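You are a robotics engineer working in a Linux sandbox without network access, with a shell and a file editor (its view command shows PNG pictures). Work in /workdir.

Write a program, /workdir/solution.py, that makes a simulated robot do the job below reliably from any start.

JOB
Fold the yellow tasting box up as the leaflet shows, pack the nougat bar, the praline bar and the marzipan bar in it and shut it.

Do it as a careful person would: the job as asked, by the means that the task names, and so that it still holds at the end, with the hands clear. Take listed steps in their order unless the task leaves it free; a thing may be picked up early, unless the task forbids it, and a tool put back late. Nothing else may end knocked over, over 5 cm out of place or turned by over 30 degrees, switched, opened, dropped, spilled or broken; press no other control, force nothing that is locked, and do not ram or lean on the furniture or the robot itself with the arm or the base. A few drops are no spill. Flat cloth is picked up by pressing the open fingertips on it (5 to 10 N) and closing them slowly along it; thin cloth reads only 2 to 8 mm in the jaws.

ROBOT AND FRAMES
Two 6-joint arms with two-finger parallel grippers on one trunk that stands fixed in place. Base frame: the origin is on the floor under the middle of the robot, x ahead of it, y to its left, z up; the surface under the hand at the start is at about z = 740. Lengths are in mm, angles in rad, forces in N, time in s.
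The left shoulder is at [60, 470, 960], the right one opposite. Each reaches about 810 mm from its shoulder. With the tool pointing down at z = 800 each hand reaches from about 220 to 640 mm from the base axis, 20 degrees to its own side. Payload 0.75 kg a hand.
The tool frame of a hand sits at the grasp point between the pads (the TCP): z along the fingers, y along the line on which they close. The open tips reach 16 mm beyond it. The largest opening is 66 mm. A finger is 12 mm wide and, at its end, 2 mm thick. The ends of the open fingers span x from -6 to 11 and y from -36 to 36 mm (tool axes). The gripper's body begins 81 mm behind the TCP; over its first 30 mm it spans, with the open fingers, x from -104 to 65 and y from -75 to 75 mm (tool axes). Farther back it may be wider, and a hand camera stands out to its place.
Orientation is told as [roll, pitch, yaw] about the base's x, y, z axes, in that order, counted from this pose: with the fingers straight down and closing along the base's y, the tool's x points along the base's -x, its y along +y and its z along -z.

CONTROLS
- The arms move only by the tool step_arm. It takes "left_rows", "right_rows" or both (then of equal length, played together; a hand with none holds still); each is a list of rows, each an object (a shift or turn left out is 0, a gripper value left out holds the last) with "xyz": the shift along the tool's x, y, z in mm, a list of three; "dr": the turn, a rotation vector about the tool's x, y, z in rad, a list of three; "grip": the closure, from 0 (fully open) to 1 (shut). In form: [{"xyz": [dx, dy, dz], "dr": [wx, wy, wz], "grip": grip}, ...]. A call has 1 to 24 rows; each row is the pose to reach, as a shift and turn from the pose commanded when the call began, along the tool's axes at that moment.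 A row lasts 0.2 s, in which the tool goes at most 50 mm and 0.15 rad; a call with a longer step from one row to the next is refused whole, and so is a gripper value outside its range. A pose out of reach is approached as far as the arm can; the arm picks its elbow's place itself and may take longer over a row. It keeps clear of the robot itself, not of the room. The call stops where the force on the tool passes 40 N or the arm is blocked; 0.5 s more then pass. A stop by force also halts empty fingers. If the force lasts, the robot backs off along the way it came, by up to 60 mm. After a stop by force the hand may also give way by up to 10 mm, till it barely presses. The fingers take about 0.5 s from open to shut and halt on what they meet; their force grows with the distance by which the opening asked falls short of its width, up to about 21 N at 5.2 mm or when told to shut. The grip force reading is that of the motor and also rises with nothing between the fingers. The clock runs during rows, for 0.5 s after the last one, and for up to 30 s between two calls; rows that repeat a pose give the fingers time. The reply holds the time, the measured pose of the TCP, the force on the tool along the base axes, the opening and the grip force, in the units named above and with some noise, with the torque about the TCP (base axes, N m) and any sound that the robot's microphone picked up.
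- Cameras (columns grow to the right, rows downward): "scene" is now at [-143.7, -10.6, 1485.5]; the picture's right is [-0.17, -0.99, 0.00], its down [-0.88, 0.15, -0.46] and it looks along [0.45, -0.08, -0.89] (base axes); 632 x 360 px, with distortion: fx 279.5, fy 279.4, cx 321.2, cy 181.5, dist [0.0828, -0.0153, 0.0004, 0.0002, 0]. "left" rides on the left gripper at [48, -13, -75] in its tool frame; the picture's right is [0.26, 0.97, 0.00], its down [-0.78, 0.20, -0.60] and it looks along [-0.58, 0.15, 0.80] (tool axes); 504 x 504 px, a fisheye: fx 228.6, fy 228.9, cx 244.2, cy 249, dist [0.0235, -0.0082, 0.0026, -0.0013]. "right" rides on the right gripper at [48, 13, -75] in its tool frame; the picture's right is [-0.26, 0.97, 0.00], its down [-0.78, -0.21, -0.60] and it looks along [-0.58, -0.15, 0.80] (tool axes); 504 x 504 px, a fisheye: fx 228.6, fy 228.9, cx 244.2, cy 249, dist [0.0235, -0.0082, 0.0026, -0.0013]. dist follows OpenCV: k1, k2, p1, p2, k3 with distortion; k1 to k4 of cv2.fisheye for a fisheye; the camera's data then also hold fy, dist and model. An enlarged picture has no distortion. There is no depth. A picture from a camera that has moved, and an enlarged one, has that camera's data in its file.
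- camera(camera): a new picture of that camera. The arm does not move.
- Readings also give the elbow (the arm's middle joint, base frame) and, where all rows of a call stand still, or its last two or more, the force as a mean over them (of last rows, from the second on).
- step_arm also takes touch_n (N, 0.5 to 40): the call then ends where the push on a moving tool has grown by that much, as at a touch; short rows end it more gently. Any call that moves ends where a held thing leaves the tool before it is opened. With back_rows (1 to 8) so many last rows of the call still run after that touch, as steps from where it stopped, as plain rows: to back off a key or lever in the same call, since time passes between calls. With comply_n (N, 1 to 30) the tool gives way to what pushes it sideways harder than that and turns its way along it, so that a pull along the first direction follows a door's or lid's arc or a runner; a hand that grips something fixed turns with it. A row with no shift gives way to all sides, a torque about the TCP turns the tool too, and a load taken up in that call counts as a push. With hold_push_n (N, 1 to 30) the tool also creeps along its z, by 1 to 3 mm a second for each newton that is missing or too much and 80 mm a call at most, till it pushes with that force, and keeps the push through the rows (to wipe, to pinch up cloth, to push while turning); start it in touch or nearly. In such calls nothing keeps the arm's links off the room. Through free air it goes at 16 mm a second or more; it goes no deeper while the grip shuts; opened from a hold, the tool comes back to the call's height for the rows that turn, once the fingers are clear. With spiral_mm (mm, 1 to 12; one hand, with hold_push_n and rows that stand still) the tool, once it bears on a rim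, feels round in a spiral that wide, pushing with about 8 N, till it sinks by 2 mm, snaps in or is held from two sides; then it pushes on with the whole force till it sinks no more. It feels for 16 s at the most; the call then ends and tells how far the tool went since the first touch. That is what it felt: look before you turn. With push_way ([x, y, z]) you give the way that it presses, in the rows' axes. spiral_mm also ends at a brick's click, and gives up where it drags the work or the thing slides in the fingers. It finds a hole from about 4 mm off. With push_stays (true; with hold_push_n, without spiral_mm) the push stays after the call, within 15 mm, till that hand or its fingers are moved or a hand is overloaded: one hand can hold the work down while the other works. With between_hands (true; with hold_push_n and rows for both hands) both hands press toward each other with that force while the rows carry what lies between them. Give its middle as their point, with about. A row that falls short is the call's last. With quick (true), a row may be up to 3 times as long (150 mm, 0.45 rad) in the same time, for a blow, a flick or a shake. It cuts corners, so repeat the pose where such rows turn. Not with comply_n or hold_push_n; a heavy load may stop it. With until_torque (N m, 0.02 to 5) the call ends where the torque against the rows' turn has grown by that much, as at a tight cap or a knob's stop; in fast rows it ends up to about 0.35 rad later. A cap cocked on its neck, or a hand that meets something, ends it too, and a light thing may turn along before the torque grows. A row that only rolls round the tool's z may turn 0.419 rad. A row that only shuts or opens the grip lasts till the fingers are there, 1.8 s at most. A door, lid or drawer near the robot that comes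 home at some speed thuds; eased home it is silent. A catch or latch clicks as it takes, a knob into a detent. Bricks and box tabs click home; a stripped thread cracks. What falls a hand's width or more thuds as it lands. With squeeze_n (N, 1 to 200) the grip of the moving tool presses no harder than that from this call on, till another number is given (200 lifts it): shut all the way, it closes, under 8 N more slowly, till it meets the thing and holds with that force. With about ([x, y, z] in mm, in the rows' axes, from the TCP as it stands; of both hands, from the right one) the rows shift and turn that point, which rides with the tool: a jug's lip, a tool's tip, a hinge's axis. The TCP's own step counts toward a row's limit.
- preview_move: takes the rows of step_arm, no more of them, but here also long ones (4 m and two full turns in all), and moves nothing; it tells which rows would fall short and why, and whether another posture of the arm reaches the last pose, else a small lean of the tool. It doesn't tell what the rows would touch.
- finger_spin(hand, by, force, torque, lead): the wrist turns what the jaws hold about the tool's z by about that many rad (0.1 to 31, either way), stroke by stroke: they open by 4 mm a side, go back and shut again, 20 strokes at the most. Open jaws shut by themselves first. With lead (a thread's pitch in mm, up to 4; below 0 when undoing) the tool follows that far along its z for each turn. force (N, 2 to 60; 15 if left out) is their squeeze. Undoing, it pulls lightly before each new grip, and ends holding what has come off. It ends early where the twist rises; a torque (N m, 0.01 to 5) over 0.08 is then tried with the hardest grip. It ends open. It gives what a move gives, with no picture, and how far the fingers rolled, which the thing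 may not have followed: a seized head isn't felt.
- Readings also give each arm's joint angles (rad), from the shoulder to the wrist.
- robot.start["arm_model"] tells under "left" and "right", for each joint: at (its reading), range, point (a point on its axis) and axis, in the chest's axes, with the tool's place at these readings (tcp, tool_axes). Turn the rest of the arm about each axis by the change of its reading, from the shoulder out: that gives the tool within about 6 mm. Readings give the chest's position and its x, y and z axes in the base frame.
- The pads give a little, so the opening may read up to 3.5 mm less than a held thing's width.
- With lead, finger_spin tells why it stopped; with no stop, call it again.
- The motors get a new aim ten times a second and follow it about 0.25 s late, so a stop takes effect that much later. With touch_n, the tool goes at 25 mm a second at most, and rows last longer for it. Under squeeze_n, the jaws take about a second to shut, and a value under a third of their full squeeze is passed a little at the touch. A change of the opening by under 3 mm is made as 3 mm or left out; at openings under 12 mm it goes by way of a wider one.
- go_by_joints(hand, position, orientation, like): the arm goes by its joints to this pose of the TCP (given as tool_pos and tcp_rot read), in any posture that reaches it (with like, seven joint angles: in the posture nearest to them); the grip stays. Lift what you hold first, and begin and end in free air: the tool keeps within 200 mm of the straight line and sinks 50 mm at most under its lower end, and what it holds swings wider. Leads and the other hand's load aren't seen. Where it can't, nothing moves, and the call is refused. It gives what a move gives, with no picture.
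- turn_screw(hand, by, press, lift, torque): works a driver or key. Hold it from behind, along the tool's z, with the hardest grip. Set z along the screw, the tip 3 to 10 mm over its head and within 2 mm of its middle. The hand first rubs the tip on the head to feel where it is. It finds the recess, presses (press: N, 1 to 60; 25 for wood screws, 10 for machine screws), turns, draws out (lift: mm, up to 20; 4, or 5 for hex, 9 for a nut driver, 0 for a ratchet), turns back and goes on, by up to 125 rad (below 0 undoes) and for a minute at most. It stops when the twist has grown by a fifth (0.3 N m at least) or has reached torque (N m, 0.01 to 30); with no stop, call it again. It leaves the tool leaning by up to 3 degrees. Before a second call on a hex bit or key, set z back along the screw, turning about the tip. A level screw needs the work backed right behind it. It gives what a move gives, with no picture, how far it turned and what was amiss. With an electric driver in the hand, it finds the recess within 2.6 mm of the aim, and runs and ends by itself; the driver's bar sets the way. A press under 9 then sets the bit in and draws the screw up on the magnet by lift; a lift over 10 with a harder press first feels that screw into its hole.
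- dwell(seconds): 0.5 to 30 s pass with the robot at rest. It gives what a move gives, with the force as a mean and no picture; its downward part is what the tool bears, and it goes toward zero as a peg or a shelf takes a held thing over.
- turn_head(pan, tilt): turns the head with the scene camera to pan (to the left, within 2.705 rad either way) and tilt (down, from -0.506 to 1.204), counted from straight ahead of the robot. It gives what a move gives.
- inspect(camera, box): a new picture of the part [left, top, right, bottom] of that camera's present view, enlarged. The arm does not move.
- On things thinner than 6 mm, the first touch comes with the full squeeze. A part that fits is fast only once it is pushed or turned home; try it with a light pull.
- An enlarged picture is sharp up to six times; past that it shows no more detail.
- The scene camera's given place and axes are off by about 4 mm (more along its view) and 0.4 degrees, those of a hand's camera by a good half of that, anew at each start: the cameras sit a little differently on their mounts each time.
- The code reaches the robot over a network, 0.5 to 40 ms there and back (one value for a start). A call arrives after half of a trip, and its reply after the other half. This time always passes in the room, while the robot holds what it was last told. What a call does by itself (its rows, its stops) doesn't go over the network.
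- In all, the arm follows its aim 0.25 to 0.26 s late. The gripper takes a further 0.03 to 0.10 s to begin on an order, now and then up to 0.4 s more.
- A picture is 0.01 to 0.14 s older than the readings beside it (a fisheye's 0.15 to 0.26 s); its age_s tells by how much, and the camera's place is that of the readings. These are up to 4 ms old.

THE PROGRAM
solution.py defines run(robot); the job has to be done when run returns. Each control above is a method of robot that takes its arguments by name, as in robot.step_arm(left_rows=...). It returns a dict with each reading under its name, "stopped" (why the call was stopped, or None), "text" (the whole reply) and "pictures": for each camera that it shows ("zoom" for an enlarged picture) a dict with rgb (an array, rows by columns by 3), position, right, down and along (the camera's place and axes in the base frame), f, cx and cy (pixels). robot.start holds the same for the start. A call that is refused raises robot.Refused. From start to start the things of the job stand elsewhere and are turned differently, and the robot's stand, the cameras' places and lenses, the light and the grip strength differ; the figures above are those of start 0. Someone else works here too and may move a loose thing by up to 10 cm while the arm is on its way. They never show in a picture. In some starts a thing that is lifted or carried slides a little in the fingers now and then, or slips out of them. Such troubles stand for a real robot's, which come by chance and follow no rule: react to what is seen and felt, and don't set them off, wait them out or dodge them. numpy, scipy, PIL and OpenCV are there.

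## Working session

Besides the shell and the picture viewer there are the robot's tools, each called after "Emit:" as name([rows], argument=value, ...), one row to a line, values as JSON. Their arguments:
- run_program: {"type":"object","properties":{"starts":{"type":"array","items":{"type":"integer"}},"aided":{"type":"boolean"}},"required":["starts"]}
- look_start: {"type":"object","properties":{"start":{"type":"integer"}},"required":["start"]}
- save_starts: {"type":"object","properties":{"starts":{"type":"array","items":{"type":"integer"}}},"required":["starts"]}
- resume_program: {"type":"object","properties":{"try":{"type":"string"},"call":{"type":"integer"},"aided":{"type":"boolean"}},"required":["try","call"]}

Start 0 reads:
time_s: 0.0
left_tool_pos: [375.8, 183.5, 996.9]
left_tcp_rot: [0.009, 0.009, -0.002]
left_ft_force: [0.1, -0.2, -1.0]
left_moment: [0.05, 0.04, 0.02]
left_finger_gap: 66.0
left_finger_force: 0.1
left_joint angles: [0.737, 0.248, 0.0, 1.456, 0.0, 1.452, 0.733]
left_elbow: [157.0, 382.1, 1236.1]
right_tool_pos: [337.2, -107.3, 1000.2]
right_tcp_rot: [-0.012, 0.009, 0.0]
right_ft_force: [-0.2, -0.9, -0.5]
right_moment: [-0.04, -0.02, 0.01]
right_finger_gap: 66.0
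right_finger_force: 0.0
right_joint angles: [0.918, 0.356, 0.0, 1.283, 0.0, 1.518, 0.918]
right_elbow: [157.2, -343.0, 1219.9]
chest position: [0.0, 0.1, 959.9]
chest axes: [[1.0, -0.0002, 0.0], [0.0002, 1.0, 0.0], [0.0, 0.0, 1.0]]
head pan, tilt: [-0.166, 1.093]
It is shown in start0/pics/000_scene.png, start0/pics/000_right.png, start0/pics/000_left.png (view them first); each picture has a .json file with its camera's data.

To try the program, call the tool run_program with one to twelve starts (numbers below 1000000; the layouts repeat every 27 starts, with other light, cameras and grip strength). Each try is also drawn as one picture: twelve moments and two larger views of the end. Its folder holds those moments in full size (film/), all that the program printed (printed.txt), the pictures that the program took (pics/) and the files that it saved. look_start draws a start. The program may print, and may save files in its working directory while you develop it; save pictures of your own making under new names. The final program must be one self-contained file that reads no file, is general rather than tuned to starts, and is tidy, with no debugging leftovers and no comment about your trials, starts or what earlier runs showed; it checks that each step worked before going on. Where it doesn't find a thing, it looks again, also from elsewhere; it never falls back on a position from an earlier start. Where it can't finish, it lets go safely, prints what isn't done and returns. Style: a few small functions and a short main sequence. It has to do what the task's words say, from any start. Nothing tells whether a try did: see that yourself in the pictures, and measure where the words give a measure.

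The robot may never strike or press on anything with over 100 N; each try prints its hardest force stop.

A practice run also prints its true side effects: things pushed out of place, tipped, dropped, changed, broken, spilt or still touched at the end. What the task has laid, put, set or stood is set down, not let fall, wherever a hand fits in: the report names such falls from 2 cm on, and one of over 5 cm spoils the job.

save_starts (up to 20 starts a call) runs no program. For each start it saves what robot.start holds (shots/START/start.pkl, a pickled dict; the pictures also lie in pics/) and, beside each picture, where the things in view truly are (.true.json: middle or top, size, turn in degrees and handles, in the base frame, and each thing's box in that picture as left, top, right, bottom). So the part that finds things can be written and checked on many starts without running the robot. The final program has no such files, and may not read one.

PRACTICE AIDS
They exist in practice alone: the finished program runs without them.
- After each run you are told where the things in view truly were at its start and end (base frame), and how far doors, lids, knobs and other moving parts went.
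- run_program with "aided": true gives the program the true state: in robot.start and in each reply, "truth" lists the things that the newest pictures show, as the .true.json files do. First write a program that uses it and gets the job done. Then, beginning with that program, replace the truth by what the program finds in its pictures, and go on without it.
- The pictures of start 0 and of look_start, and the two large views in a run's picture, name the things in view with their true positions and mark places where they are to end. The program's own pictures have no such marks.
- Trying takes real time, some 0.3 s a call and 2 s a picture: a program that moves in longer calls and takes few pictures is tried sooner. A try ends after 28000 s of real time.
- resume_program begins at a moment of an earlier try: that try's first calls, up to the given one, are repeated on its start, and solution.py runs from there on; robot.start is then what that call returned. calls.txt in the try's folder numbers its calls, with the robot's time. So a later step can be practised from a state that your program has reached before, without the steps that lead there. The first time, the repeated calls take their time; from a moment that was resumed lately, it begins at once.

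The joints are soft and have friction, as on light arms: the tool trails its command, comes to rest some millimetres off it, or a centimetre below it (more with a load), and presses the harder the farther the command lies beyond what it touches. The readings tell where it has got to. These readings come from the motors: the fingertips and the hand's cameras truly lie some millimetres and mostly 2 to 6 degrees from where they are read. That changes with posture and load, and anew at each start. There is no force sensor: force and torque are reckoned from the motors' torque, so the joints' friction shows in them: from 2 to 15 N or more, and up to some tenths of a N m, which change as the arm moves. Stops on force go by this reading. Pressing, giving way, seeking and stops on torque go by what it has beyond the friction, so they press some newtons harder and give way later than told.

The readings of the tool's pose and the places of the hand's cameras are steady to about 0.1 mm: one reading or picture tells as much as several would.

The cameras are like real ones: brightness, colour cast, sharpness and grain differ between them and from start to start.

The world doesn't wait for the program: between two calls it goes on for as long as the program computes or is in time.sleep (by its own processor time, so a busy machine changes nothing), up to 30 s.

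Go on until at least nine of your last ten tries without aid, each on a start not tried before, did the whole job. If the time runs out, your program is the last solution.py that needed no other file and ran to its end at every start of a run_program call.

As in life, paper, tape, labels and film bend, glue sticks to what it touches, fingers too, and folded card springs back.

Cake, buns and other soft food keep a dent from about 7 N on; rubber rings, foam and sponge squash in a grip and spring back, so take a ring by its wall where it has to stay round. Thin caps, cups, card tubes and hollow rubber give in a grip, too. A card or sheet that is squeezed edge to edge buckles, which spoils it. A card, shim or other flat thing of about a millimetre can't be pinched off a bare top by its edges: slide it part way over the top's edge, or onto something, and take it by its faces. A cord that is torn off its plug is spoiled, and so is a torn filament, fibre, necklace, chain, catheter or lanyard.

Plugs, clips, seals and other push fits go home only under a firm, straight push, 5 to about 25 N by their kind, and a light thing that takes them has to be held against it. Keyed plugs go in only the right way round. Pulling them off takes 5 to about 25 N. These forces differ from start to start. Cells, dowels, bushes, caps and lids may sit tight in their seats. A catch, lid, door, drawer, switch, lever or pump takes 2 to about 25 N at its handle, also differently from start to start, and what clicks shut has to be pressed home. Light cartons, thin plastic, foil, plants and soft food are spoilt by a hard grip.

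```bash
cd /workdir; ls -laR . | head -50; cat start0/pics/*.json; nproc; free -g; python3 -V
```

```text
.:
total 16
drwxr-xr-x  4 agent agent 4096 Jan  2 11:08 .
drwxr-xr-x 22 root  root  4096 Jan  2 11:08 ..
drwxr-xr-x  2 agent agent 4096 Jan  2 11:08 pics
drwxr-xr-x  3 agent agent 4096 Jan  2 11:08 start0

./pics:
total 8
drwxr-xr-x 2 agent agent 4096 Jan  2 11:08 .
drwxr-xr-x 4 agent agent 4096 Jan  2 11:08 ..

./start0:
total 12
drwxr-xr-x 3 agent agent 4096 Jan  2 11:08 .
drwxr-xr-x 4 agent agent 4096 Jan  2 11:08 ..
drwxr-xr-x 2 agent agent 4096 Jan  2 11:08 pics

./start0/pics:
total 976
drwxr-xr-x 2 agent agent   4096 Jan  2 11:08 .
drwxr-xr-x 3 agent agent   4096 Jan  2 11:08 ..
-rw-r--r-- 1 agent agent    272 Jan  1  1970 000_left.json
-rw-r--r-- 1 agent agent 308472 Jan  1  1970 000_left.png
-rw-r--r-- 1 agent agent    275 Jan  1  1970 000_right.json
-rw-r--r-- 1 agent agent 350011 Jan  1  1970 000_right.png
-rw-r--r-- 1 agent agent    273 Jan  1  1970 000_scene.json
-rw-r--r-- 1 agent agent 311467 Jan  1  1970 000_scene.png
{"position": [329.5, 169.1, 1072.5], "right": [-0.2537, 0.9672, 0.0098], "down": [0.7811, 0.1989, 0.592], "along": [0.5706, 0.1579, -0.8059], "f": 228.6, "cx": 244.2, "cy": 249.0, "fy": 228.9, "dist": [0.0235, -0.0082, 0.0026, -0.0013], "model": "fisheye", "age_s": 0.201}{"position": [289.5, -94.5, 1076.6], "right": [0.2561, 0.9665, -0.0151], "down": [0.7808, -0.1976, 0.5927], "along": [0.5699, -0.1635, -0.8053], "f": 228.6, "cx": 244.2, "cy": 249.0, "fy": 228.9, "dist": [0.0235, -0.0082, 0.0026, -0.0013], "model": "fisheye", "age_s": 0.182}{"position": [-143.7, -10.6, 1485.5], "right": [-0.165, -0.9863, 0.0], "down": [-0.8756, 0.1465, -0.4603], "along": [0.4539, -0.0759, -0.8878], "f": 279.5, "cx": 321.2, "cy": 181.5, "fy": 279.4, "dist":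 [0.0828, -0.0153, 0.0004, 0.0002, 0], "model": "radial", "age_s": 0.1}2
               total        used        free      shared  buff/cache   available
Mem:               3           0           3           0           0           3
Swap:              0           0           0
Python 3.13.15
```

View /workdir/start0/pics/000_scene.png

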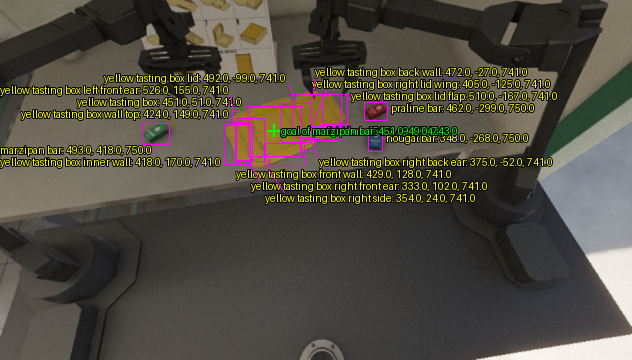

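View /workdir/start0/pics/000_right.png

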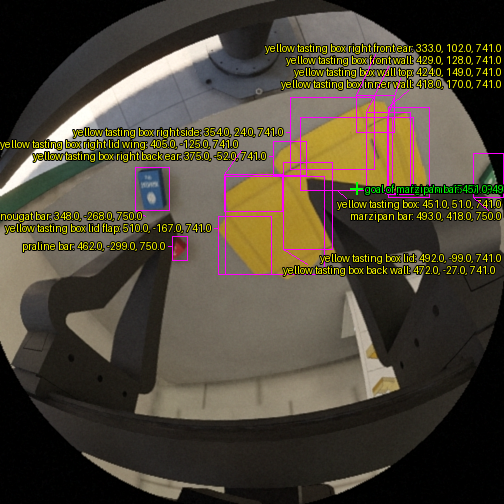

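View /workdir/start0/pics/000_left.png

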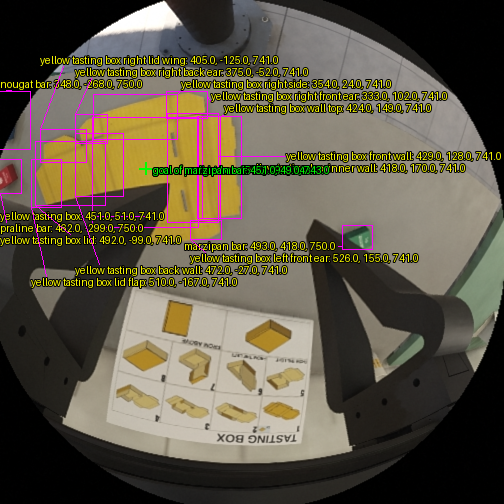

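Emit:
save_starts(starts=[0,1,2,3,4,5,6,7,8,9,10,11,12,13])

```text
shots/0: start.pkl, pics/000_scene.true.json, pics/000_right.true.json, pics/000_left.true.json
shots/1: start.pkl, pics/000_scene.true.json, pics/000_right.true.json, pics/000_left.true.json
shots/2: start.pkl, pics/000_scene.true.json, pics/000_right.true.json, pics/000_left.true.json
shots/3: start.pkl, pics/000_scene.true.json, pics/000_right.true.json, pics/000_left.true.json
shots/4: start.pkl, pics/000_scene.true.json, pics/000_right.true.json, pics/000_left.true.json
shots/5: start.pkl, pics/000_scene.true.json, pics/000_right.true.json, pics/000_left.true.json
shots/6: start.pkl, pics/000_scene.true.json, pics/000_right.true.json, pics/000_left.true.json
shots/7: start.pkl, pics/000_scene.true.json, pics/000_right.true.json, pics/000_left.true.json
shots/8: start.pkl, pics/000_scene.true.json, pics/000_right.true.json, pics/000_left.true.json
shots/9: start.pkl, pics/000_scene.true.json, pics/000_right.true.json, pics/000_left.true.json
shots/10: start.pkl, pics/000_scene.true.json, pics/000_right.true.json, pics/000_left.true.json
shots/11: start.pkl, pics/000_scene.true.json, pics/000_right.true.json, pics/000_left.true.json
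shots/12: start.pkl, pics/000_scene.true.json, pics/000_right.true.json, pics/000_left.true.json
shots/13: start.pkl, pics/000_scene.true.json, pics/000_right.true.json, pics/000_left.true.json
```

```bash
cd /workdir; ls -R shots | head -40; cat shots/0/pics/*scene*.true.json
```

```text
shots:
0
1
10
11
12
13
2
3
4
5
6
7
8
9

shots/0:
pics
start.pkl

shots/0/pics:
000_left.json
000_left.png
000_left.true.json
000_right.json
000_right.png
000_right.true.json
000_scene.json
000_scene.png
000_scene.true.json

shots/1:
pics
start.pkl

shots/1/pics:
000_left.json
000_left.png
000_left.true.json
000_right.json
{"time_s": 0.0, "things": [{"name": "yellow tasting box", "centre": [451.0, 51.0, 741.0], "size": [163.0, 123.0, 3.0], "yaw": -165.0, "tilt": 0, "foot_top_z": [740.0, 743.0], "box": [248, 106, 301, 156]}, {"name": "nougat bar", "centre": [348.0, -268.0, 750.0], "size": [36.0, 64.0, 20.0], "yaw": -109.0, "tilt": 0, "foot_top_z": [740.0, 760.0], "box": [368, 130, 382, 151]}, {"name": "yellow tasting box inside", "top": [451.0, 49.0, 743.0], "size": [136.0, 86.0], "yaw": -165.0}, {"name": "praline bar", "centre": [462.0, -299.0, 750.0], "size": [36.0, 64.0, 20.0], "yaw": -160.0, "tilt": 0, "foot_top_z": [740.0, 760.0], "box": [364, 102, 387, 120]}, {"name": "marzipan bar", "centre": [493.0, 418.0, 750.0], "size": [36.0, 64.0, 20.0], "yaw": -143.0, "tilt": 0, "foot_top_z": [740.0, 760.0], "box": [142, 123, 169, 144]}, {"name": "yellow tasting box inner wall", "centre": [418.0, 170.0, 741.0], "handles": [[415.0, 180.0, 741.0]], "moves": "turns", "axis": [0.96, 0.26, 0.0], "pivot": [423.0, 152.0, 741.0], "now": 0.0, "shut_open": [90.0, 0.0], "box": [225, 124, 250, 164]}, {"name": "yellow tasting box wall top", "centre": [424.0, 149.0, 741.0], "moves": "turns", "axis": [0.96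, 0.26, 0.0], "pivot": [425.0, 146.0, 741.0], "now": -0.0, "shut_open": [90.0, 0.0], "box": [235, 123, 252, 160]}, {"name": "yellow tasting box front wall", "centre": [429.0, 128.0, 741.0], "moves": "turns", "axis": [0.96, 0.26, 0.0], "pivot": [434.0, 110.0, 741.0], "now": -0.0, "shut_open": [90.0, 0.0], "box": [236, 118, 264, 161]}, {"name": "yellow tasting box right back ear", "centre": [375.0, -52.0, 741.0], "handles": [[383.0, -66.0, 741.0]], "moves": "turns", "axis": [-0.96, -0.26, 0.0], "pivot": [369.0, -32.0, 741.0], "now": 0.0, "shut_open": [90.0, 0.0], "box": [300, 138, 315, 151]}, {"name": "yellow tasting box right lid wing", "centre": [405.0, -125.0, 741.0], "handles": [[400.0, -135.0, 741.0]], "moves": "turns", "axis": [-0.26, 0.96, 0.0], "pivot": [418.0, -120.0, 741.0], "now": 0.0, "shut_open": [90.0, 0.0], "box": [312, 126, 340, 140]}, {"name": "yellow tasting box right front ear", "centre": [333.0, 102.0, 741.0], "handles": [[332.0, 120.0, 741.0]], "moves": "turns", "axis": [0.96, 0.26, 0.0], "pivot": [338.0, 80.0, 741.0], "now": -0.0, "shut_open": [90.0, 0.0], "box": [251, 156, 269, 167]}, {"name": "yellow tasting box right side", "centre": [354.0, 24.0, 741.0], "moves": "turns", "axis": [-0.26, 0.96, 0.0], "pivot": [372.0, 29.0, 741.0], "now": 0.0, "shut_open": [90.0, 0.0], "box": [265, 143, 304, 165]}, {"name": "yellow tasting box left front ear", "centre": [526.0, 155.0, 741.0], "handles": [[514.0, 169.0, 741.0]], "moves": "turns", "axis": [0.96, 0.26, 0.0], "pivot": [532.0, 133.0, 741.0], "now": 0.0, "shut_open": [90.0, 0.0], "box": [232, 111, 248, 122]}, {"name": "yellow tasting box lid", "centre": [492.0, -99.0, 741.0], "moves": "turns", "axis": [-0.96, -0.26, 0.0], "pivot": [477.0, -45.0, 741.0], "now": -0.0, "shut_open": [90.0, 0.0], "box": [292,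 94, 341, 137]}, {"name": "yellow tasting box back wall", "centre": [472.0, -27.0, 741.0], "moves": "turns", "axis": [-0.96, -0.26, 0.0], "pivot": [467.0, -9.0, 741.0], "now": -0.0, "shut_open": [90.0, 0.0], "box": [281, 103, 311, 142]}, {"name": "yellow tasting box lid flap", "centre": [510.0, -167.0, 741.0], "handles": [[512.0, -174.0, 741.0]], "moves": "turns", "axis": [-0.96, -0.26, 0.0], "pivot": [507.0, -153.0, 741.0], "now": 0.0, "shut_open": [90.0, 0.0], "box": [322, 94, 347, 124]}]}
```

```bash
cd /workdir; cat > show.py <<'E'
import json,sys,glob,pickle
import numpy as np
for s in range(14):
    T={}
    for f in glob.glob(f'shots/{s}/pics/*.true.json'):
        for t in json.load(open(f))['things']: T[t['name']]=t
    print('start',s)
    for n,t in T.items():
        if 'moves' not in t: print('  ',n,{k:v for k,v in t.items() if k not in('name','box')})
    st=pickle.load(open(f'shots/{s}/start.pkl','rb'))
    print('   ',st['left_tool_pos'],st['right_tool_pos'])
st=pickle.load(open(f'shots/0/start.pkl','rb'))
for k,v in st.items():
    if k!='pictures': print(k,v)
    else: print({a:list(b) for a,b in v.items()})
E
python3 show.py
python3 -c "
from PIL import Image
W=Image.new('RGB',(632*3,360*4))
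for s in range(12):
    W.paste(Image.open(f'shots/{s}/pics/000_scene.png'),(632*(s%3),360*(s//3)))
W.save('m.png')
"
```

```text
start 0
   yellow tasting box {'centre': [451.0, 51.0, 741.0], 'size': [163.0, 123.0, 3.0], 'yaw': -165.0, 'tilt': 0, 'foot_top_z': [740.0, 743.0]}
   nougat bar {'centre': [348.0, -268.0, 750.0], 'size': [36.0, 64.0, 20.0], 'yaw': -109.0, 'tilt': 0, 'foot_top_z': [740.0, 760.0]}
   yellow tasting box inside {'top': [451.0, 49.0, 743.0], 'size': [136.0, 86.0], 'yaw': -165.0}
   praline bar {'centre': [462.0, -299.0, 750.0], 'size': [36.0, 64.0, 20.0], 'yaw': -160.0, 'tilt': 0, 'foot_top_z': [740.0, 760.0]}
   marzipan bar {'centre': [493.0, 418.0, 750.0], 'size': [36.0, 64.0, 20.0], 'yaw': -143.0, 'tilt': 0, 'foot_top_z': [740.0, 760.0]}
    [375.8, 183.5, 996.9] [337.2, -107.3, 1000.2]
start 1
   yellow tasting box {'centre': [389.0, 81.0, 741.0], 'size': [163.0, 123.0, 3.0], 'yaw': 157.0, 'tilt': 0, 'foot_top_z': [740.0, 743.0]}
   nougat bar {'centre': [358.0, -293.0, 750.0], 'size': [36.0, 64.0, 20.0], 'yaw': 175.0, 'tilt': 0, 'foot_top_z': [740.0, 760.0]}
   yellow tasting box inside {'top': [389.0, 79.0, 743.0], 'size': [136.0, 86.0], 'yaw': 157.0}
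   praline bar {'centre': [468.0, -255.0, 750.0], 'size': [36.0, 64.0, 20.0], 'yaw': -18.0, 'tilt': 0, 'foot_top_z': [740.0, 760.0]}
   marzipan bar {'centre': [407.0, 327.0, 750.0], 'size': [36.0, 64.0, 20.0], 'yaw': 24.0, 'tilt': 0, 'foot_top_z': [740.0, 760.0]}
    [323.6, 145.2, 1059.5] [270.8, -103.4, 1067.0]
start 2
   yellow tasting box {'centre': [435.0, 21.0, 741.0], 'size': [163.0, 123.0, 3.0], 'yaw': -26.0, 'tilt': 0, 'foot_top_z': [740.0, 743.0]}
   nougat bar {'centre': [412.0, -315.0, 750.0], 'size': [36.0, 64.0, 20.0], 'yaw': -68.0, 'tilt': 0, 'foot_top_z': [740.0, 760.0]}
   yellow tasting box inside {'top': [436.0, 23.0, 743.0], 'size': [136.0, 86.0], 'yaw': -26.0}
   praline bar {'centre': [576.0, -255.0, 750.0], 'size': [36.0, 64.0, 20.0], 'yaw': 72.0, 'tilt': 0, 'foot_top_z': [740.0, 760.0]}
   marzipan bar {'centre': [358.0, 284.0, 750.0], 'size': [36.0, 64.0, 20.0], 'yaw': -5.0, 'tilt': 0, 'foot_top_z': [740.0, 760.0]}
    [268.5, 110.9, 1071.2] [308.7, -173.4, 1071.8]
start 3
   yellow tasting box {'centre': [481.0, -63.0, 741.0], 'size': [163.0, 123.0, 3.0], 'yaw': 8.0, 'tilt': 0, 'foot_top_z': [740.0, 743.0]}
   nougat bar {'centre': [437.0, -302.0, 750.0], 'size': [36.0, 64.0, 20.0], 'yaw': -175.0, 'tilt': 0, 'foot_top_z': [740.0, 760.0]}
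   yellow tasting box inside {'top': [481.0, -62.0, 743.0], 'size': [136.0, 86.0], 'yaw': 8.0}
   praline bar {'centre': [579.0, -334.0, 750.0], 'size': [36.0, 64.0, 20.0], 'yaw': 95.0, 'tilt': 0, 'foot_top_z': [740.0, 760.0]}
   marzipan bar {'centre': [396.0, 315.0, 750.0], 'size': [36.0, 64.0, 20.0], 'yaw': -136.0, 'tilt': 0, 'foot_top_z': [740.0, 760.0]}
    [277.2, 86.4, 1056.7] [443.5, -341.7, 991.9]
start 4
   yellow tasting box {'centre': [478.0, -55.0, 741.0], 'size': [163.0, 123.0, 3.0], 'yaw': 7.0, 'tilt': 0, 'foot_top_z': [740.0, 743.0]}
   nougat bar {'centre': [370.0, -277.0, 750.0], 'size': [36.0, 64.0, 20.0], 'yaw': 1.0, 'tilt': 0, 'foot_top_z': [740.0, 760.0]}
   yellow tasting box inside {'top': [478.0, -53.0, 743.0], 'size': [136.0, 86.0], 'yaw': 7.0}
   praline bar {'centre': [570.0, -272.0, 750.0], 'size': [36.0, 64.0, 20.0], 'yaw': -176.0, 'tilt': 0, 'foot_top_z': [740.0, 760.0]}
   marzipan bar {'centre': [487.0, 314.0, 750.0], 'size': [36.0, 64.0, 20.0], 'yaw': -165.0, 'tilt': 0, 'foot_top_z': [740.0, 760.0]}
    [335.0, 114.7, 998.9] [431.8, -289.6, 995.0]
start 5
   yellow tasting box {'centre': [354.0, -98.0, 741.0], 'size': [163.0, 123.0, 3.0], 'yaw': 24.0, 'tilt': 0, 'foot_top_z': [740.0, 743.0]}
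   nougat bar {'centre': [424.0, -410.0, 750.0], 'size': [36.0, 64.0, 20.0], 'yaw': -77.0, 'tilt': 0, 'foot_top_z': [740.0, 760.0]}
   yellow tasting box inside {'top': [354.0, -97.0, 743.0], 'size': [136.0, 86.0], 'yaw': 24.0}
   praline bar {'centre': [564.0, -250.0, 750.0], 'size': [36.0, 64.0, 20.0], 'yaw': 142.0, 'tilt': 0, 'foot_top_z': [740.0, 760.0]}
   marzipan bar {'centre': [345.0, 330.0, 750.0], 'size': [36.0, 64.0, 20.0], 'yaw': -23.0, 'tilt': 0, 'foot_top_z': [740.0, 760.0]}
    [351.9, 42.7, 1022.6] [336.1, -309.7, 978.7]
start 6
   yellow tasting box {'centre': [438.0, -33.0, 741.0], 'size': [163.0, 123.0, 3.0], 'yaw': 10.0, 'tilt': 0, 'foot_top_z': [740.0, 743.0]}
   nougat bar {'centre': [528.0, -225.0, 750.0], 'size': [36.0, 64.0, 20.0], 'yaw': 128.0, 'tilt': 0, 'foot_top_z': [740.0, 760.0]}
   yellow tasting box inside {'top': [438.0, -31.0, 743.0], 'size': [136.0, 86.0], 'yaw': 10.0}
   praline bar {'centre': [471.0, -372.0, 750.0], 'size': [36.0, 64.0, 20.0], 'yaw': -108.0, 'tilt': 0, 'foot_top_z': [740.0, 760.0]}
   marzipan bar {'centre': [472.0, 383.0, 750.0], 'size': [36.0, 64.0, 20.0], 'yaw': 103.0, 'tilt': 0, 'foot_top_z': [740.0, 760.0]}
    [347.2, 70.2, 1008.0] [354.9, -221.8, 1047.2]
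start 7
   yellow tasting box {'centre': [479.0, 103.0, 741.0], 'size': [163.0, 123.0, 3.0], 'yaw': 15.0, 'tilt': 0, 'foot_top_z': [740.0, 743.0]}
   nougat bar {'centre': [546.0, -268.0, 750.0], 'size': [36.0, 64.0, 20.0], 'yaw': -113.0, 'tilt': 0, 'foot_top_z': [740.0, 760.0]}
   yellow tasting box inside {'top': [478.0, 105.0, 743.0], 'size': [136.0, 86.0], 'yaw': 15.0}
   praline bar {'centre': [638.0, -196.0, 750.0], 'size': [36.0, 64.0, 20.0], 'yaw': 121.0, 'tilt': 0, 'foot_top_z': [740.0, 760.0]}
   marzipan bar {'centre': [323.0, -6.0, 750.0], 'size': [36.0, 64.0, 20.0], 'yaw': 88.0, 'tilt': 0, 'foot_top_z': [740.0, 760.0]}
    [278.2, 82.9, 1051.7] [312.9, -731.1, 1017.6]
start 8
   yellow tasting box {'centre': [484.0, 77.0, 741.0], 'size': [163.0, 123.0, 3.0], 'yaw': -33.0, 'tilt': 0, 'foot_top_z': [740.0, 743.0]}
   nougat bar {'centre': [575.0, -227.0, 750.0], 'size': [36.0, 64.0, 20.0], 'yaw': -35.0, 'tilt': 0, 'foot_top_z': [740.0, 760.0]}
   yellow tasting box inside {'top': [485.0, 78.0, 743.0], 'size': [136.0, 86.0], 'yaw': -33.0}
   praline bar {'centre': [377.0, -240.0, 750.0], 'size': [36.0, 64.0, 20.0], 'yaw': -175.0, 'tilt': 0, 'foot_top_z': [740.0, 760.0]}
   marzipan bar {'centre': [394.0, 271.0, 750.0], 'size': [36.0, 64.0, 20.0], 'yaw': 78.0, 'tilt': 0, 'foot_top_z': [740.0, 760.0]}
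    [334.7, 115.8, 1011.7] [367.2, -200.2, 1007.9]
start 9
   yellow tasting box {'centre': [389.0, -120.0, 741.0], 'size': [163.0, 123.0, 3.0], 'yaw': -88.0, 'tilt': 0, 'foot_top_z': [740.0, 743.0]}
   nougat bar {'centre': [434.0, -333.0, 750.0], 'size': [36.0, 64.0, 20.0], 'yaw': 38.0, 'tilt': 0, 'foot_top_z': [740.0, 760.0]}
   yellow tasting box inside {'top': [391.0, -120.0, 743.0], 'size': [136.0, 86.0], 'yaw': -88.0}
   praline bar {'centre': [618.0, -309.0, 750.0], 'size': [36.0, 64.0, 20.0], 'yaw': 114.0, 'tilt': 0, 'foot_top_z': [740.0, 760.0]}
   marzipan bar {'centre': [544.0, 343.0, 750.0], 'size': [36.0, 64.0, 20.0], 'yaw': -80.0, 'tilt': 0, 'foot_top_z': [740.0, 760.0]}
    [288.5, 29.9, 1073.4] [405.7, -338.9, 1064.4]
start 10
   yellow tasting box {'centre': [416.0, -53.0, 741.0], 'size': [163.0, 123.0, 3.0], 'yaw': -10.0, 'tilt': 0, 'foot_top_z': [740.0, 743.0]}
   nougat bar {'centre': [519.0, -245.0, 750.0], 'size': [36.0, 64.0, 20.0], 'yaw': 122.0, 'tilt': 0, 'foot_top_z': [740.0, 760.0]}
   yellow tasting box inside {'top': [416.0, -52.0, 743.0], 'size': [136.0, 86.0], 'yaw': -10.0}
   praline bar {'centre': [359.0, -250.0, 750.0], 'size': [36.0, 64.0, 20.0], 'yaw': -62.0, 'tilt': 0, 'foot_top_z': [740.0, 760.0]}
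   marzipan bar {'centre': [400.0, 366.0, 750.0], 'size': [36.0, 64.0, 20.0], 'yaw': -51.0, 'tilt': 0, 'foot_top_z': [740.0, 760.0]}
    [337.2, 107.6, 975.3] [322.9, -144.4, 999.3]
start 11
   yellow tasting box {'centre': [459.0, 37.0, 741.0], 'size': [163.0, 123.0, 3.0], 'yaw': 4.0, 'tilt': 0, 'foot_top_z': [740.0, 743.0]}
   nougat bar {'centre': [412.0, -248.0, 750.0], 'size': [36.0, 64.0, 20.0], 'yaw': 65.0, 'tilt': 0, 'foot_top_z': [740.0, 760.0]}
   yellow tasting box inside {'top': [459.0, 38.0, 743.0], 'size': [136.0, 86.0], 'yaw': 4.0}
   praline bar {'centre': [643.0, -95.0, 750.0], 'size': [36.0, 64.0, 20.0], 'yaw': -19.0, 'tilt': 0, 'foot_top_z': [740.0, 760.0]}
   marzipan bar {'centre': [499.0, 316.0, 750.0], 'size': [36.0, 64.0, 20.0], 'yaw': -76.0, 'tilt': 0, 'foot_top_z': [740.0, 760.0]}
    [365.7, 202.8, 980.1] [333.3, -121.0, 1033.2]
start 12
   yellow tasting box {'centre': [445.0, 135.0, 741.0], 'size': [163.0, 123.0, 3.0], 'yaw': 147.0, 'tilt': 0, 'foot_top_z': [740.0, 743.0]}
   nougat bar {'centre': [435.0, -317.0, 750.0], 'size': [36.0, 64.0, 20.0], 'yaw': -154.0, 'tilt': 0, 'foot_top_z': [740.0, 760.0]}
   yellow tasting box inside {'top': [444.0, 134.0, 743.0], 'size': [136.0, 86.0], 'yaw': 147.0}
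   praline bar {'centre': [574.0, -256.0, 750.0], 'size': [36.0, 64.0, 20.0], 'yaw': 165.0, 'tilt': 0, 'foot_top_z': [740.0, 760.0]}
   marzipan bar {'centre': [468.0, 396.0, 750.0], 'size': [36.0, 64.0, 20.0], 'yaw': 25.0, 'tilt': 0, 'foot_top_z': [740.0, 760.0]}
    [376.8, 182.5, 1007.3] [332.2, -122.8, 986.4]
start 13
   yellow tasting box {'centre': [424.0, -48.0, 741.0], 'size': [163.0, 123.0, 3.0], 'yaw': 165.0, 'tilt': 0, 'foot_top_z': [740.0, 743.0]}
   nougat bar {'centre': [388.0, -400.0, 750.0], 'size': [36.0, 64.0, 20.0], 'yaw': -141.0, 'tilt': 0, 'foot_top_z': [740.0, 760.0]}
   yellow tasting box inside {'top': [423.0, -50.0, 743.0], 'size': [136.0, 86.0], 'yaw': 165.0}
   praline bar {'centre': [542.0, -318.0, 750.0], 'size': [36.0, 64.0, 20.0], 'yaw': -65.0, 'tilt': 0, 'foot_top_z': [740.0, 760.0]}
   marzipan bar {'centre': [591.0, 279.0, 750.0], 'size': [36.0, 64.0, 20.0], 'yaw': -104.0, 'tilt': 0, 'foot_top_z': [740.0, 760.0]}
    [343.8, 83.3, 982.2] [348.0, -232.1, 1047.4]
stopped None
text time_s: 0.0
left_tool_pos: [375.8, 183.5, 996.9]
left_tcp_rot: [0.009, 0.009, -0.002]
left_ft_force: [0.1, -0.2, -1.0]
left_moment: [0.05, 0.04, 0.02]
left_finger_gap: 66.0
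left_finger_force: 0.1
left_joint angles: [0.737, 0.248, 0.0, 1.456, 0.0, 1.452, 0.733]
left_elbow: [157.0, 382.1, 1236.1]
right_tool_pos: [337.2, -107.3, 1000.2]
right_tcp_rot: [-0.012, 0.009, 0.0]
right_ft_force: [-0.2, -0.9, -0.5]
right_moment: [-0.04, -0.02, 0.01]
right_finger_gap: 66.0
right_finger_force: 0.0
right_joint angles: [0.918, 0.356, 0.0, 1.283, 0.0, 1.518, 0.918]
right_elbow: [157.2, -343.0, 1219.9]
chest position: [0.0, 0.1, 959.9]
chest axes: [[1.0, -0.0002, 0.0], [0.0002, 1.0, 0.0], [0.0, 0.0, 1.0]]
head pan, tilt: [-0.166, 1.093]
time_s 0.0
left_tool_pos [375.8, 183.5, 996.9]
left_tcp_rot [0.009, 0.009, -0.002]
left_ft_force [0.1, -0.2, -1.0]
left_moment [0.05, 0.04, 0.02]
left_finger_gap 66.0
left_finger_force 0.1
left_joint angles [0.737, 0.248, 0.0, 1.456, 0.0, 1.452, 0.733]
left_elbow [157.0, 382.1, 1236.1]
right_tool_pos [337.2, -107.3, 1000.2]
right_tcp_rot [-0.012, 0.009, 0.0]
right_ft_force [-0.2, -0.9, -0.5]
right_moment [-0.04, -0.02, 0.01]
right_finger_gap 66.0
right_finger_force 0.0
right_joint angles [0.918, 0.356, 0.0, 1.283, 0.0, 1.518, 0.918]
right_elbow [157.2, -343.0, 1219.9]
chest position [0.0, 0.1, 959.9]
chest axes [[1.0, -0.0002, 0.0], [0.0002, 1.0, 0.0], [0.0, 0.0, 1.0]]
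head pan, tilt [-0.166, 1.093]
{'scene': ['position', 'right', 'down', 'along', 'f', 'cx', 'cy', 'fy', 'dist', 'model', 'age_s', 'rgb'], 'right': ['position', 'right', 'down', 'along', 'f', 'cx', 'cy', 'fy', 'dist', 'model', 'age_s', 'rgb'], 'left': ['position', 'right', 'down', 'along', 'f', 'cx', 'cy', 'fy', 'dist', 'model', 'age_s', 'rgb']}
arm_model {'left': {'at': [0.73653, 0.24801, 0.0, 1.45508, 0.00035, 1.45176, 0.73356], 'range': [[-3.05433, 3.05433], [-1.81514, 1.22173], [0.0, 0.0], [0.03491, 3.10669], [-3.05433, 3.05433], [-1.8326, 2.19911], [-3.05433, 3.05433]], 'point': [[60.0, 470.0, -48.1], [60.0, 470.0, 0.0], [60.0, 470.0, 0.0], [157.3, 381.7, 276.2], [304.2, 248.6, 249.8], [377.6, 182.0, 236.6], [376.5, 182.9, 131.9]], 'axis': [[0.0, 0.0, -1.0], [0.6718, 0.7408, 0.0], [0.0, 0.0, 0.0], [0.6718, 0.7408, 0.0], [-0.7343, 0.6659, 0.132], [0.6717, 0.7408, -0.0003], [0.0101, -0.0087, 0.9999]], 'slides': [False, False, False, False, False, False, False], 'tcp': [375.7, 183.7, 36.9], 'tool_axes': [[-1.0, 0.0022, 0.0093], [0.0022, 1.0, 0.0087], [-0.0093, 0.0087, -0.9999]]}, 'right': {'at': [0.91822, 0.35605, 0.0, 1.28334, 0.00052, 1.51844, 0.91735], 'range': [[-3.05433, 3.05433], [-1.81514, 1.22173], [0.0, 0.0], [0.03491, 3.10669], [-3.05433, 3.05433], [-1.8326, 2.19911], [-3.05433, 3.05433]], 'point': [[60.0, -470.0, -48.0], [60.0, -470.0, 0.0], [60.0, -470.0, 0.0], [157.4, -342.6, 260.4], [278.6, -184.1, 246.7], [339.2, -104.8, 239.9], [338.1, -106.1, 135.2]], 'axis': [[0.0, 0.0, 1.0], [-0.7945, 0.6073, 0.0], [0.0, 0.0, 0.0], [-0.7945, 0.6073, 0.0], [0.6059, 0.7926, -0.0685], [-0.7945, 0.6073, 0.0005], [-0.0102, -0.0126, -0.9999]], 'slides': [False, False, False, False, False, False, False], 'tcp': [337.2, -107.3, 40.2], 'tool_axes': [[-1.0, 0.0, 0.0094], [-0.0001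, 0.9999, -0.0126], [-0.0094, -0.0126, -0.9999]]}}
```

View /workdir/m.png

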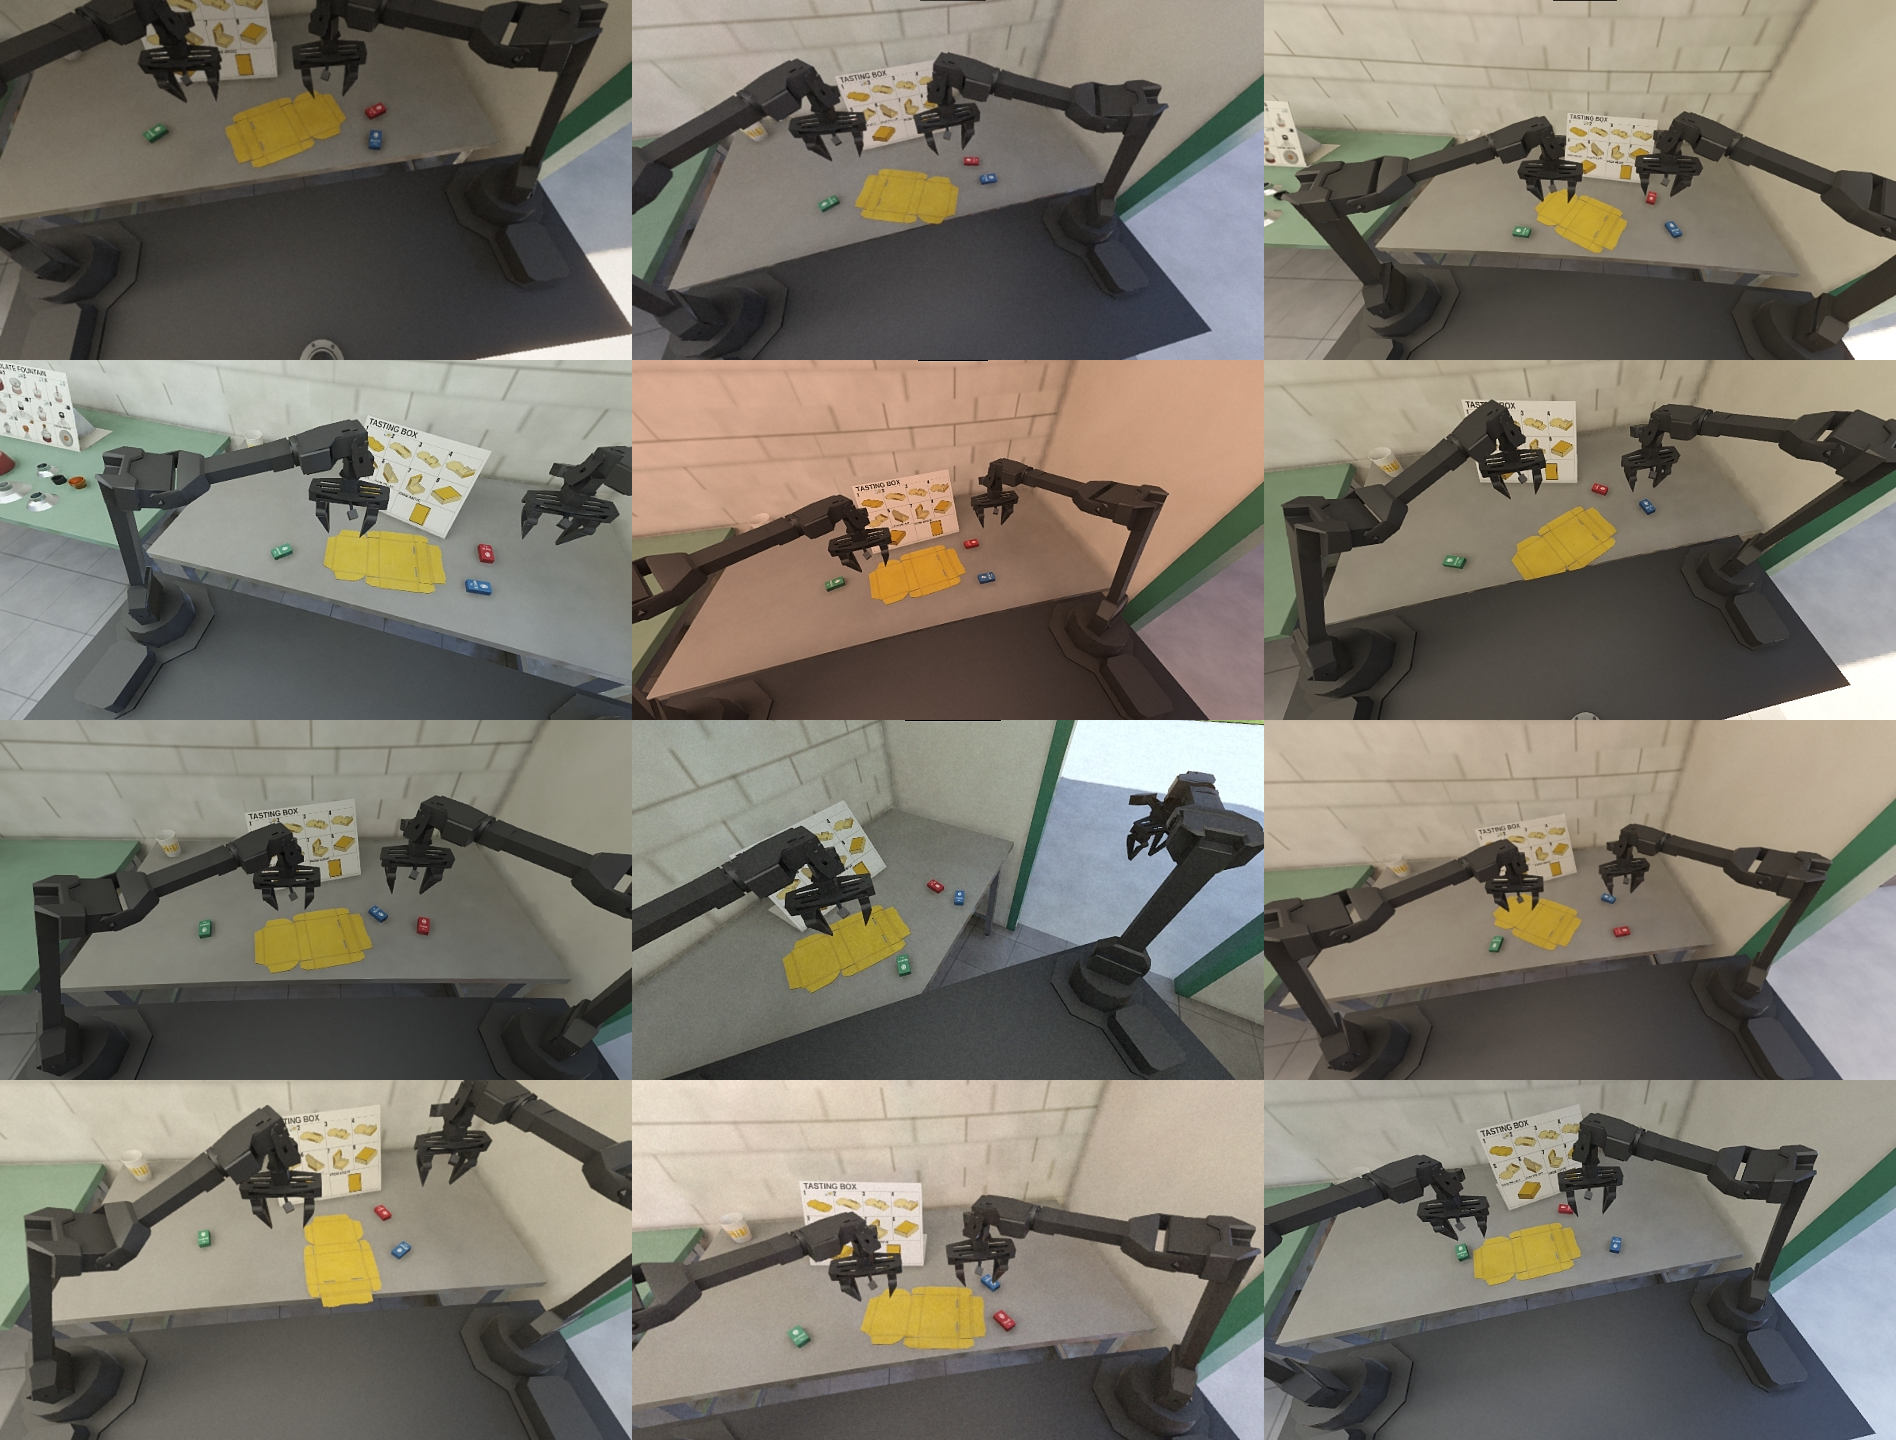

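```bash
cd /workdir; cat > solution.py <<'E'
import numpy as np
from PIL import Image
def run(robot):
    print([m for m in dir(robot) if not m.startswith('_')])
    r=robot.inspect(camera='left',box=[100,280,325,450])
    print(r['text'], r['pictures']['zoom']['rgb'].shape)
    for b in ([205,380,315,440],[105,370,215,430],[205,345,315,405],[105,335,215,395],[130,290,300,360]):
        robot.inspect(camera='left',box=b)
    robot.inspect(camera='left',box=[20,70,260,260])
    robot.inspect(camera='right',box=[200,80,450,290])
    r=robot.inspect(camera='scene',box=[215,85,355,175])
    print(r['text'], r['pictures']['zoom']['rgb'].shape)
    print({k:v for k,v in r['pictures']['zoom'].items() if k!='rgb'})
E
```

```text
(no output)
```

Emit:
run_program(starts=[0], aided=true)

```text
start 0: the program ran to its end; ended at 0 s after 9 calls; force stops 0; side effects: none; picture: runs/002_start0/film.png
truly, at the start (base frame, mm): yellow tasting box middle [451.0, 51.0, 741.0], turned -165.0 degrees; nougat bar middle [348.0, -268.0, 750.0], turned -109.0 degrees; yellow tasting box inside top [451.0, 49.0, 743.0], turned -165.0 degrees; praline bar middle [462.0, -299.0, 750.0], turned -160.0 degrees; marzipan bar middle [493.0, 418.0, 750.0], turned -143.0 degrees; yellow tasting box inner wall middle [418.0, 170.0, 741.0], turned to 0.0 degrees (shut 90.0, open 0.0); yellow tasting box wall top middle [424.0, 149.0, 741.0], turned to -0.0 degrees (shut 90.0, open 0.0); yellow tasting box front wall middle [429.0, 128.0, 741.0], turned to -0.0 degrees (shut 90.0, open 0.0); yellow tasting box right back ear middle [375.0, -52.0, 741.0], turned to 0.0 degrees (shut 90.0, open 0.0); yellow tasting box right lid wing middle [405.0, -125.0, 741.0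], turned to 0.0 degrees (shut 90.0, open 0.0); yellow tasting box right front ear middle [333.0, 102.0, 741.0], turned to -0.0 degrees (shut 90.0, open 0.0); yellow tasting box right side middle [354.0, 24.0, 741.0], turned to 0.0 degrees (shut 90.0, open 0.0); yellow tasting box left front ear middle [526.0, 155.0, 741.0], turned to 0.0 degrees (shut 90.0, open 0.0); yellow tasting box lid middle [492.0, -99.0, 741.0], turned to -0.0 degrees (shut 90.0, open 0.0); yellow tasting box back wall middle [472.0, -27.0, 741.0], turned to -0.0 degrees (shut 90.0, open 0.0); yellow tasting box lid flap middle [510.0, -167.0, 741.0], turned to 0.0 degrees (shut 90.0, open 0.0)
truly, at the end (base frame, mm): yellow tasting box middle [451.0, 51.0, 741.0], turned -165.0 degrees; nougat bar middle [348.0, -268.0, 750.0], turned -109.0 degrees; yellow tasting box inside top [451.0, 49.0, 743.0], turned -165.0 degrees; praline bar middle [462.0, -299.0, 750.0], turned -160.0 degrees; marzipan bar middle [493.0, 418.0, 750.0], turned -143.0 degrees; yellow tasting box inner wall middle [418.0, 170.0, 741.0], turned to 0.0 degrees (shut 90.0, open 0.0); yellow tasting box wall top middle [424.0, 149.0, 741.0], turned to -0.0 degrees (shut 90.0, open 0.0); yellow tasting box front wall middle [429.0, 128.0, 741.0], turned to -0.0 degrees (shut 90.0, open 0.0); yellow tasting box right back ear middle [375.0, -52.0, 741.0], turned to 0.0 degrees (shut 90.0, open 0.0); yellow tasting box right lid wing middle [405.0, -125.0, 741.0], turned to 0.0 degrees (shut 90.0, open 0.0); yellow tasting box right front ear middle [333.0, 102.0, 741.0], turned to -0.0 degrees (shut 90.0, open 0.0); yellow tasting box right side middle [354.0, 24.0, 741.0], turned to 0.0 degrees (shut 90.0, open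 0.0); yellow tasting box left front ear middle [526.0, 155.0, 741.0], turned to 0.0 degrees (shut 90.0, open 0.0); yellow tasting box lid middle [492.0, -99.0, 741.0], turned to -0.0 degrees (shut 90.0, open 0.0); yellow tasting box back wall middle [472.0, -27.0, 741.0], turned to -0.0 degrees (shut 90.0, open 0.0); yellow tasting box lid flap middle [510.0, -167.0, 741.0], turned to 0.0 degrees (shut 90.0, open 0.0)
truly, parts that move: yellow tasting box inner wall turns from 90 (shut) to 0 (open) degrees: 0 at the start, 0 to 0 on the way, 0 at the end; yellow tasting box wall top turns from 90 (shut) to 0 (open) degrees: -0 at the start, -0 to -0 on the way, -0 at the end; yellow tasting box front wall turns from 90 (shut) to 0 (open) degrees: -0 at the start, -0 to -0 on the way, -0 at the end; yellow tasting box right back ear turns from 90 (shut) to 0 (open) degrees: 0 at the start, 0 to 0 on the way, 0 at the end; yellow tasting box right lid wing turns from 90 (shut) to 0 (open) degrees: 0 at the start, 0 to 0 on the way, 0 at the end; yellow tasting box right front ear turns from 90 (shut) to 0 (open) degrees: -0 at the start, -0 to -0 on the way, -0 at the end; yellow tasting box right side turns from 90 (shut) to 0 (open) degrees: 0 at the start, 0 to 0 on the way, 0 at the end; yellow tasting box left front ear turns from 90 (shut) to 0 (open) degrees: 0 at the start, 0 to 0 on the way, 0 at the end
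['Refused', 'start']
1.42 times; it has an f, cx and cy of its own (504, 504, 3)
4.01 times; it has an f, cx and cy of its own (357, 632, 3)
{'position': array([-143.7,  -10.6, 1485.5]), 'right': array([-0.1648, -0.9863,  0.    ]), 'down': array([-0.8757,  0.1463, -0.4603]), 'along': array([ 0.454 , -0.0758, -0.8878]), 'f': 1120.2, 'cx': 458.7, 'cy': 383.1, 'age_s': 0.078}
```

```bash
cd /workdir; ls -R runs/002_start0; python3 -c "
from PIL import Image
import glob
fs=sorted(glob.glob('runs/002_start0/pics/*zoom*.png'))
print(fs)
W=Image.new('RGB',(504*3,504*2))
for i,f in enumerate(fs[:6]):
    W.paste(Image.open(f).rotate(180),(504*(i%3),504*(i//3)))
W.save('m.png')
W=Image.new('RGB',(504*2+632,504))
for i,f in enumerate(fs[6:]):
    W.paste(Image.open(f),(504*(i%3),504*(i//3)))
W.save('m2.png')
"
```

```text
runs/002_start0:
calls.txt
film
film.png
pics
printed.txt
solution.py

runs/002_start0/film:
00_0s.png
01_0s.png
02_0s.png
03_0s.png
04_0s.png
05_0s.png
06_0s.png
07_0s.png
08_0s.png
09_0s.png
10_0s.png
11_0s.png

runs/002_start0/pics:
000_left.json
000_left.png
000_right.json
000_right.png
000_scene.json
000_scene.png
001_zoom.json
001_zoom.png
002_zoom.json
002_zoom.png
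003_zoom.json
003_zoom.png
004_zoom.json
004_zoom.png
005_zoom.json
005_zoom.png
006_zoom.json
006_zoom.png
007_zoom.json
007_zoom.png
008_zoom.json
008_zoom.png
009_zoom.json
009_zoom.png
['runs/002_start0/pics/001_zoom.png', 'runs/002_start0/pics/002_zoom.png', 'runs/002_start0/pics/003_zoom.png', 'runs/002_start0/pics/004_zoom.png', 'runs/002_start0/pics/005_zoom.png', 'runs/002_start0/pics/006_zoom.png', 'runs/002_start0/pics/007_zoom.png', 'runs/002_start0/pics/008_zoom.png', 'runs/002_start0/pics/009_zoom.png']
```

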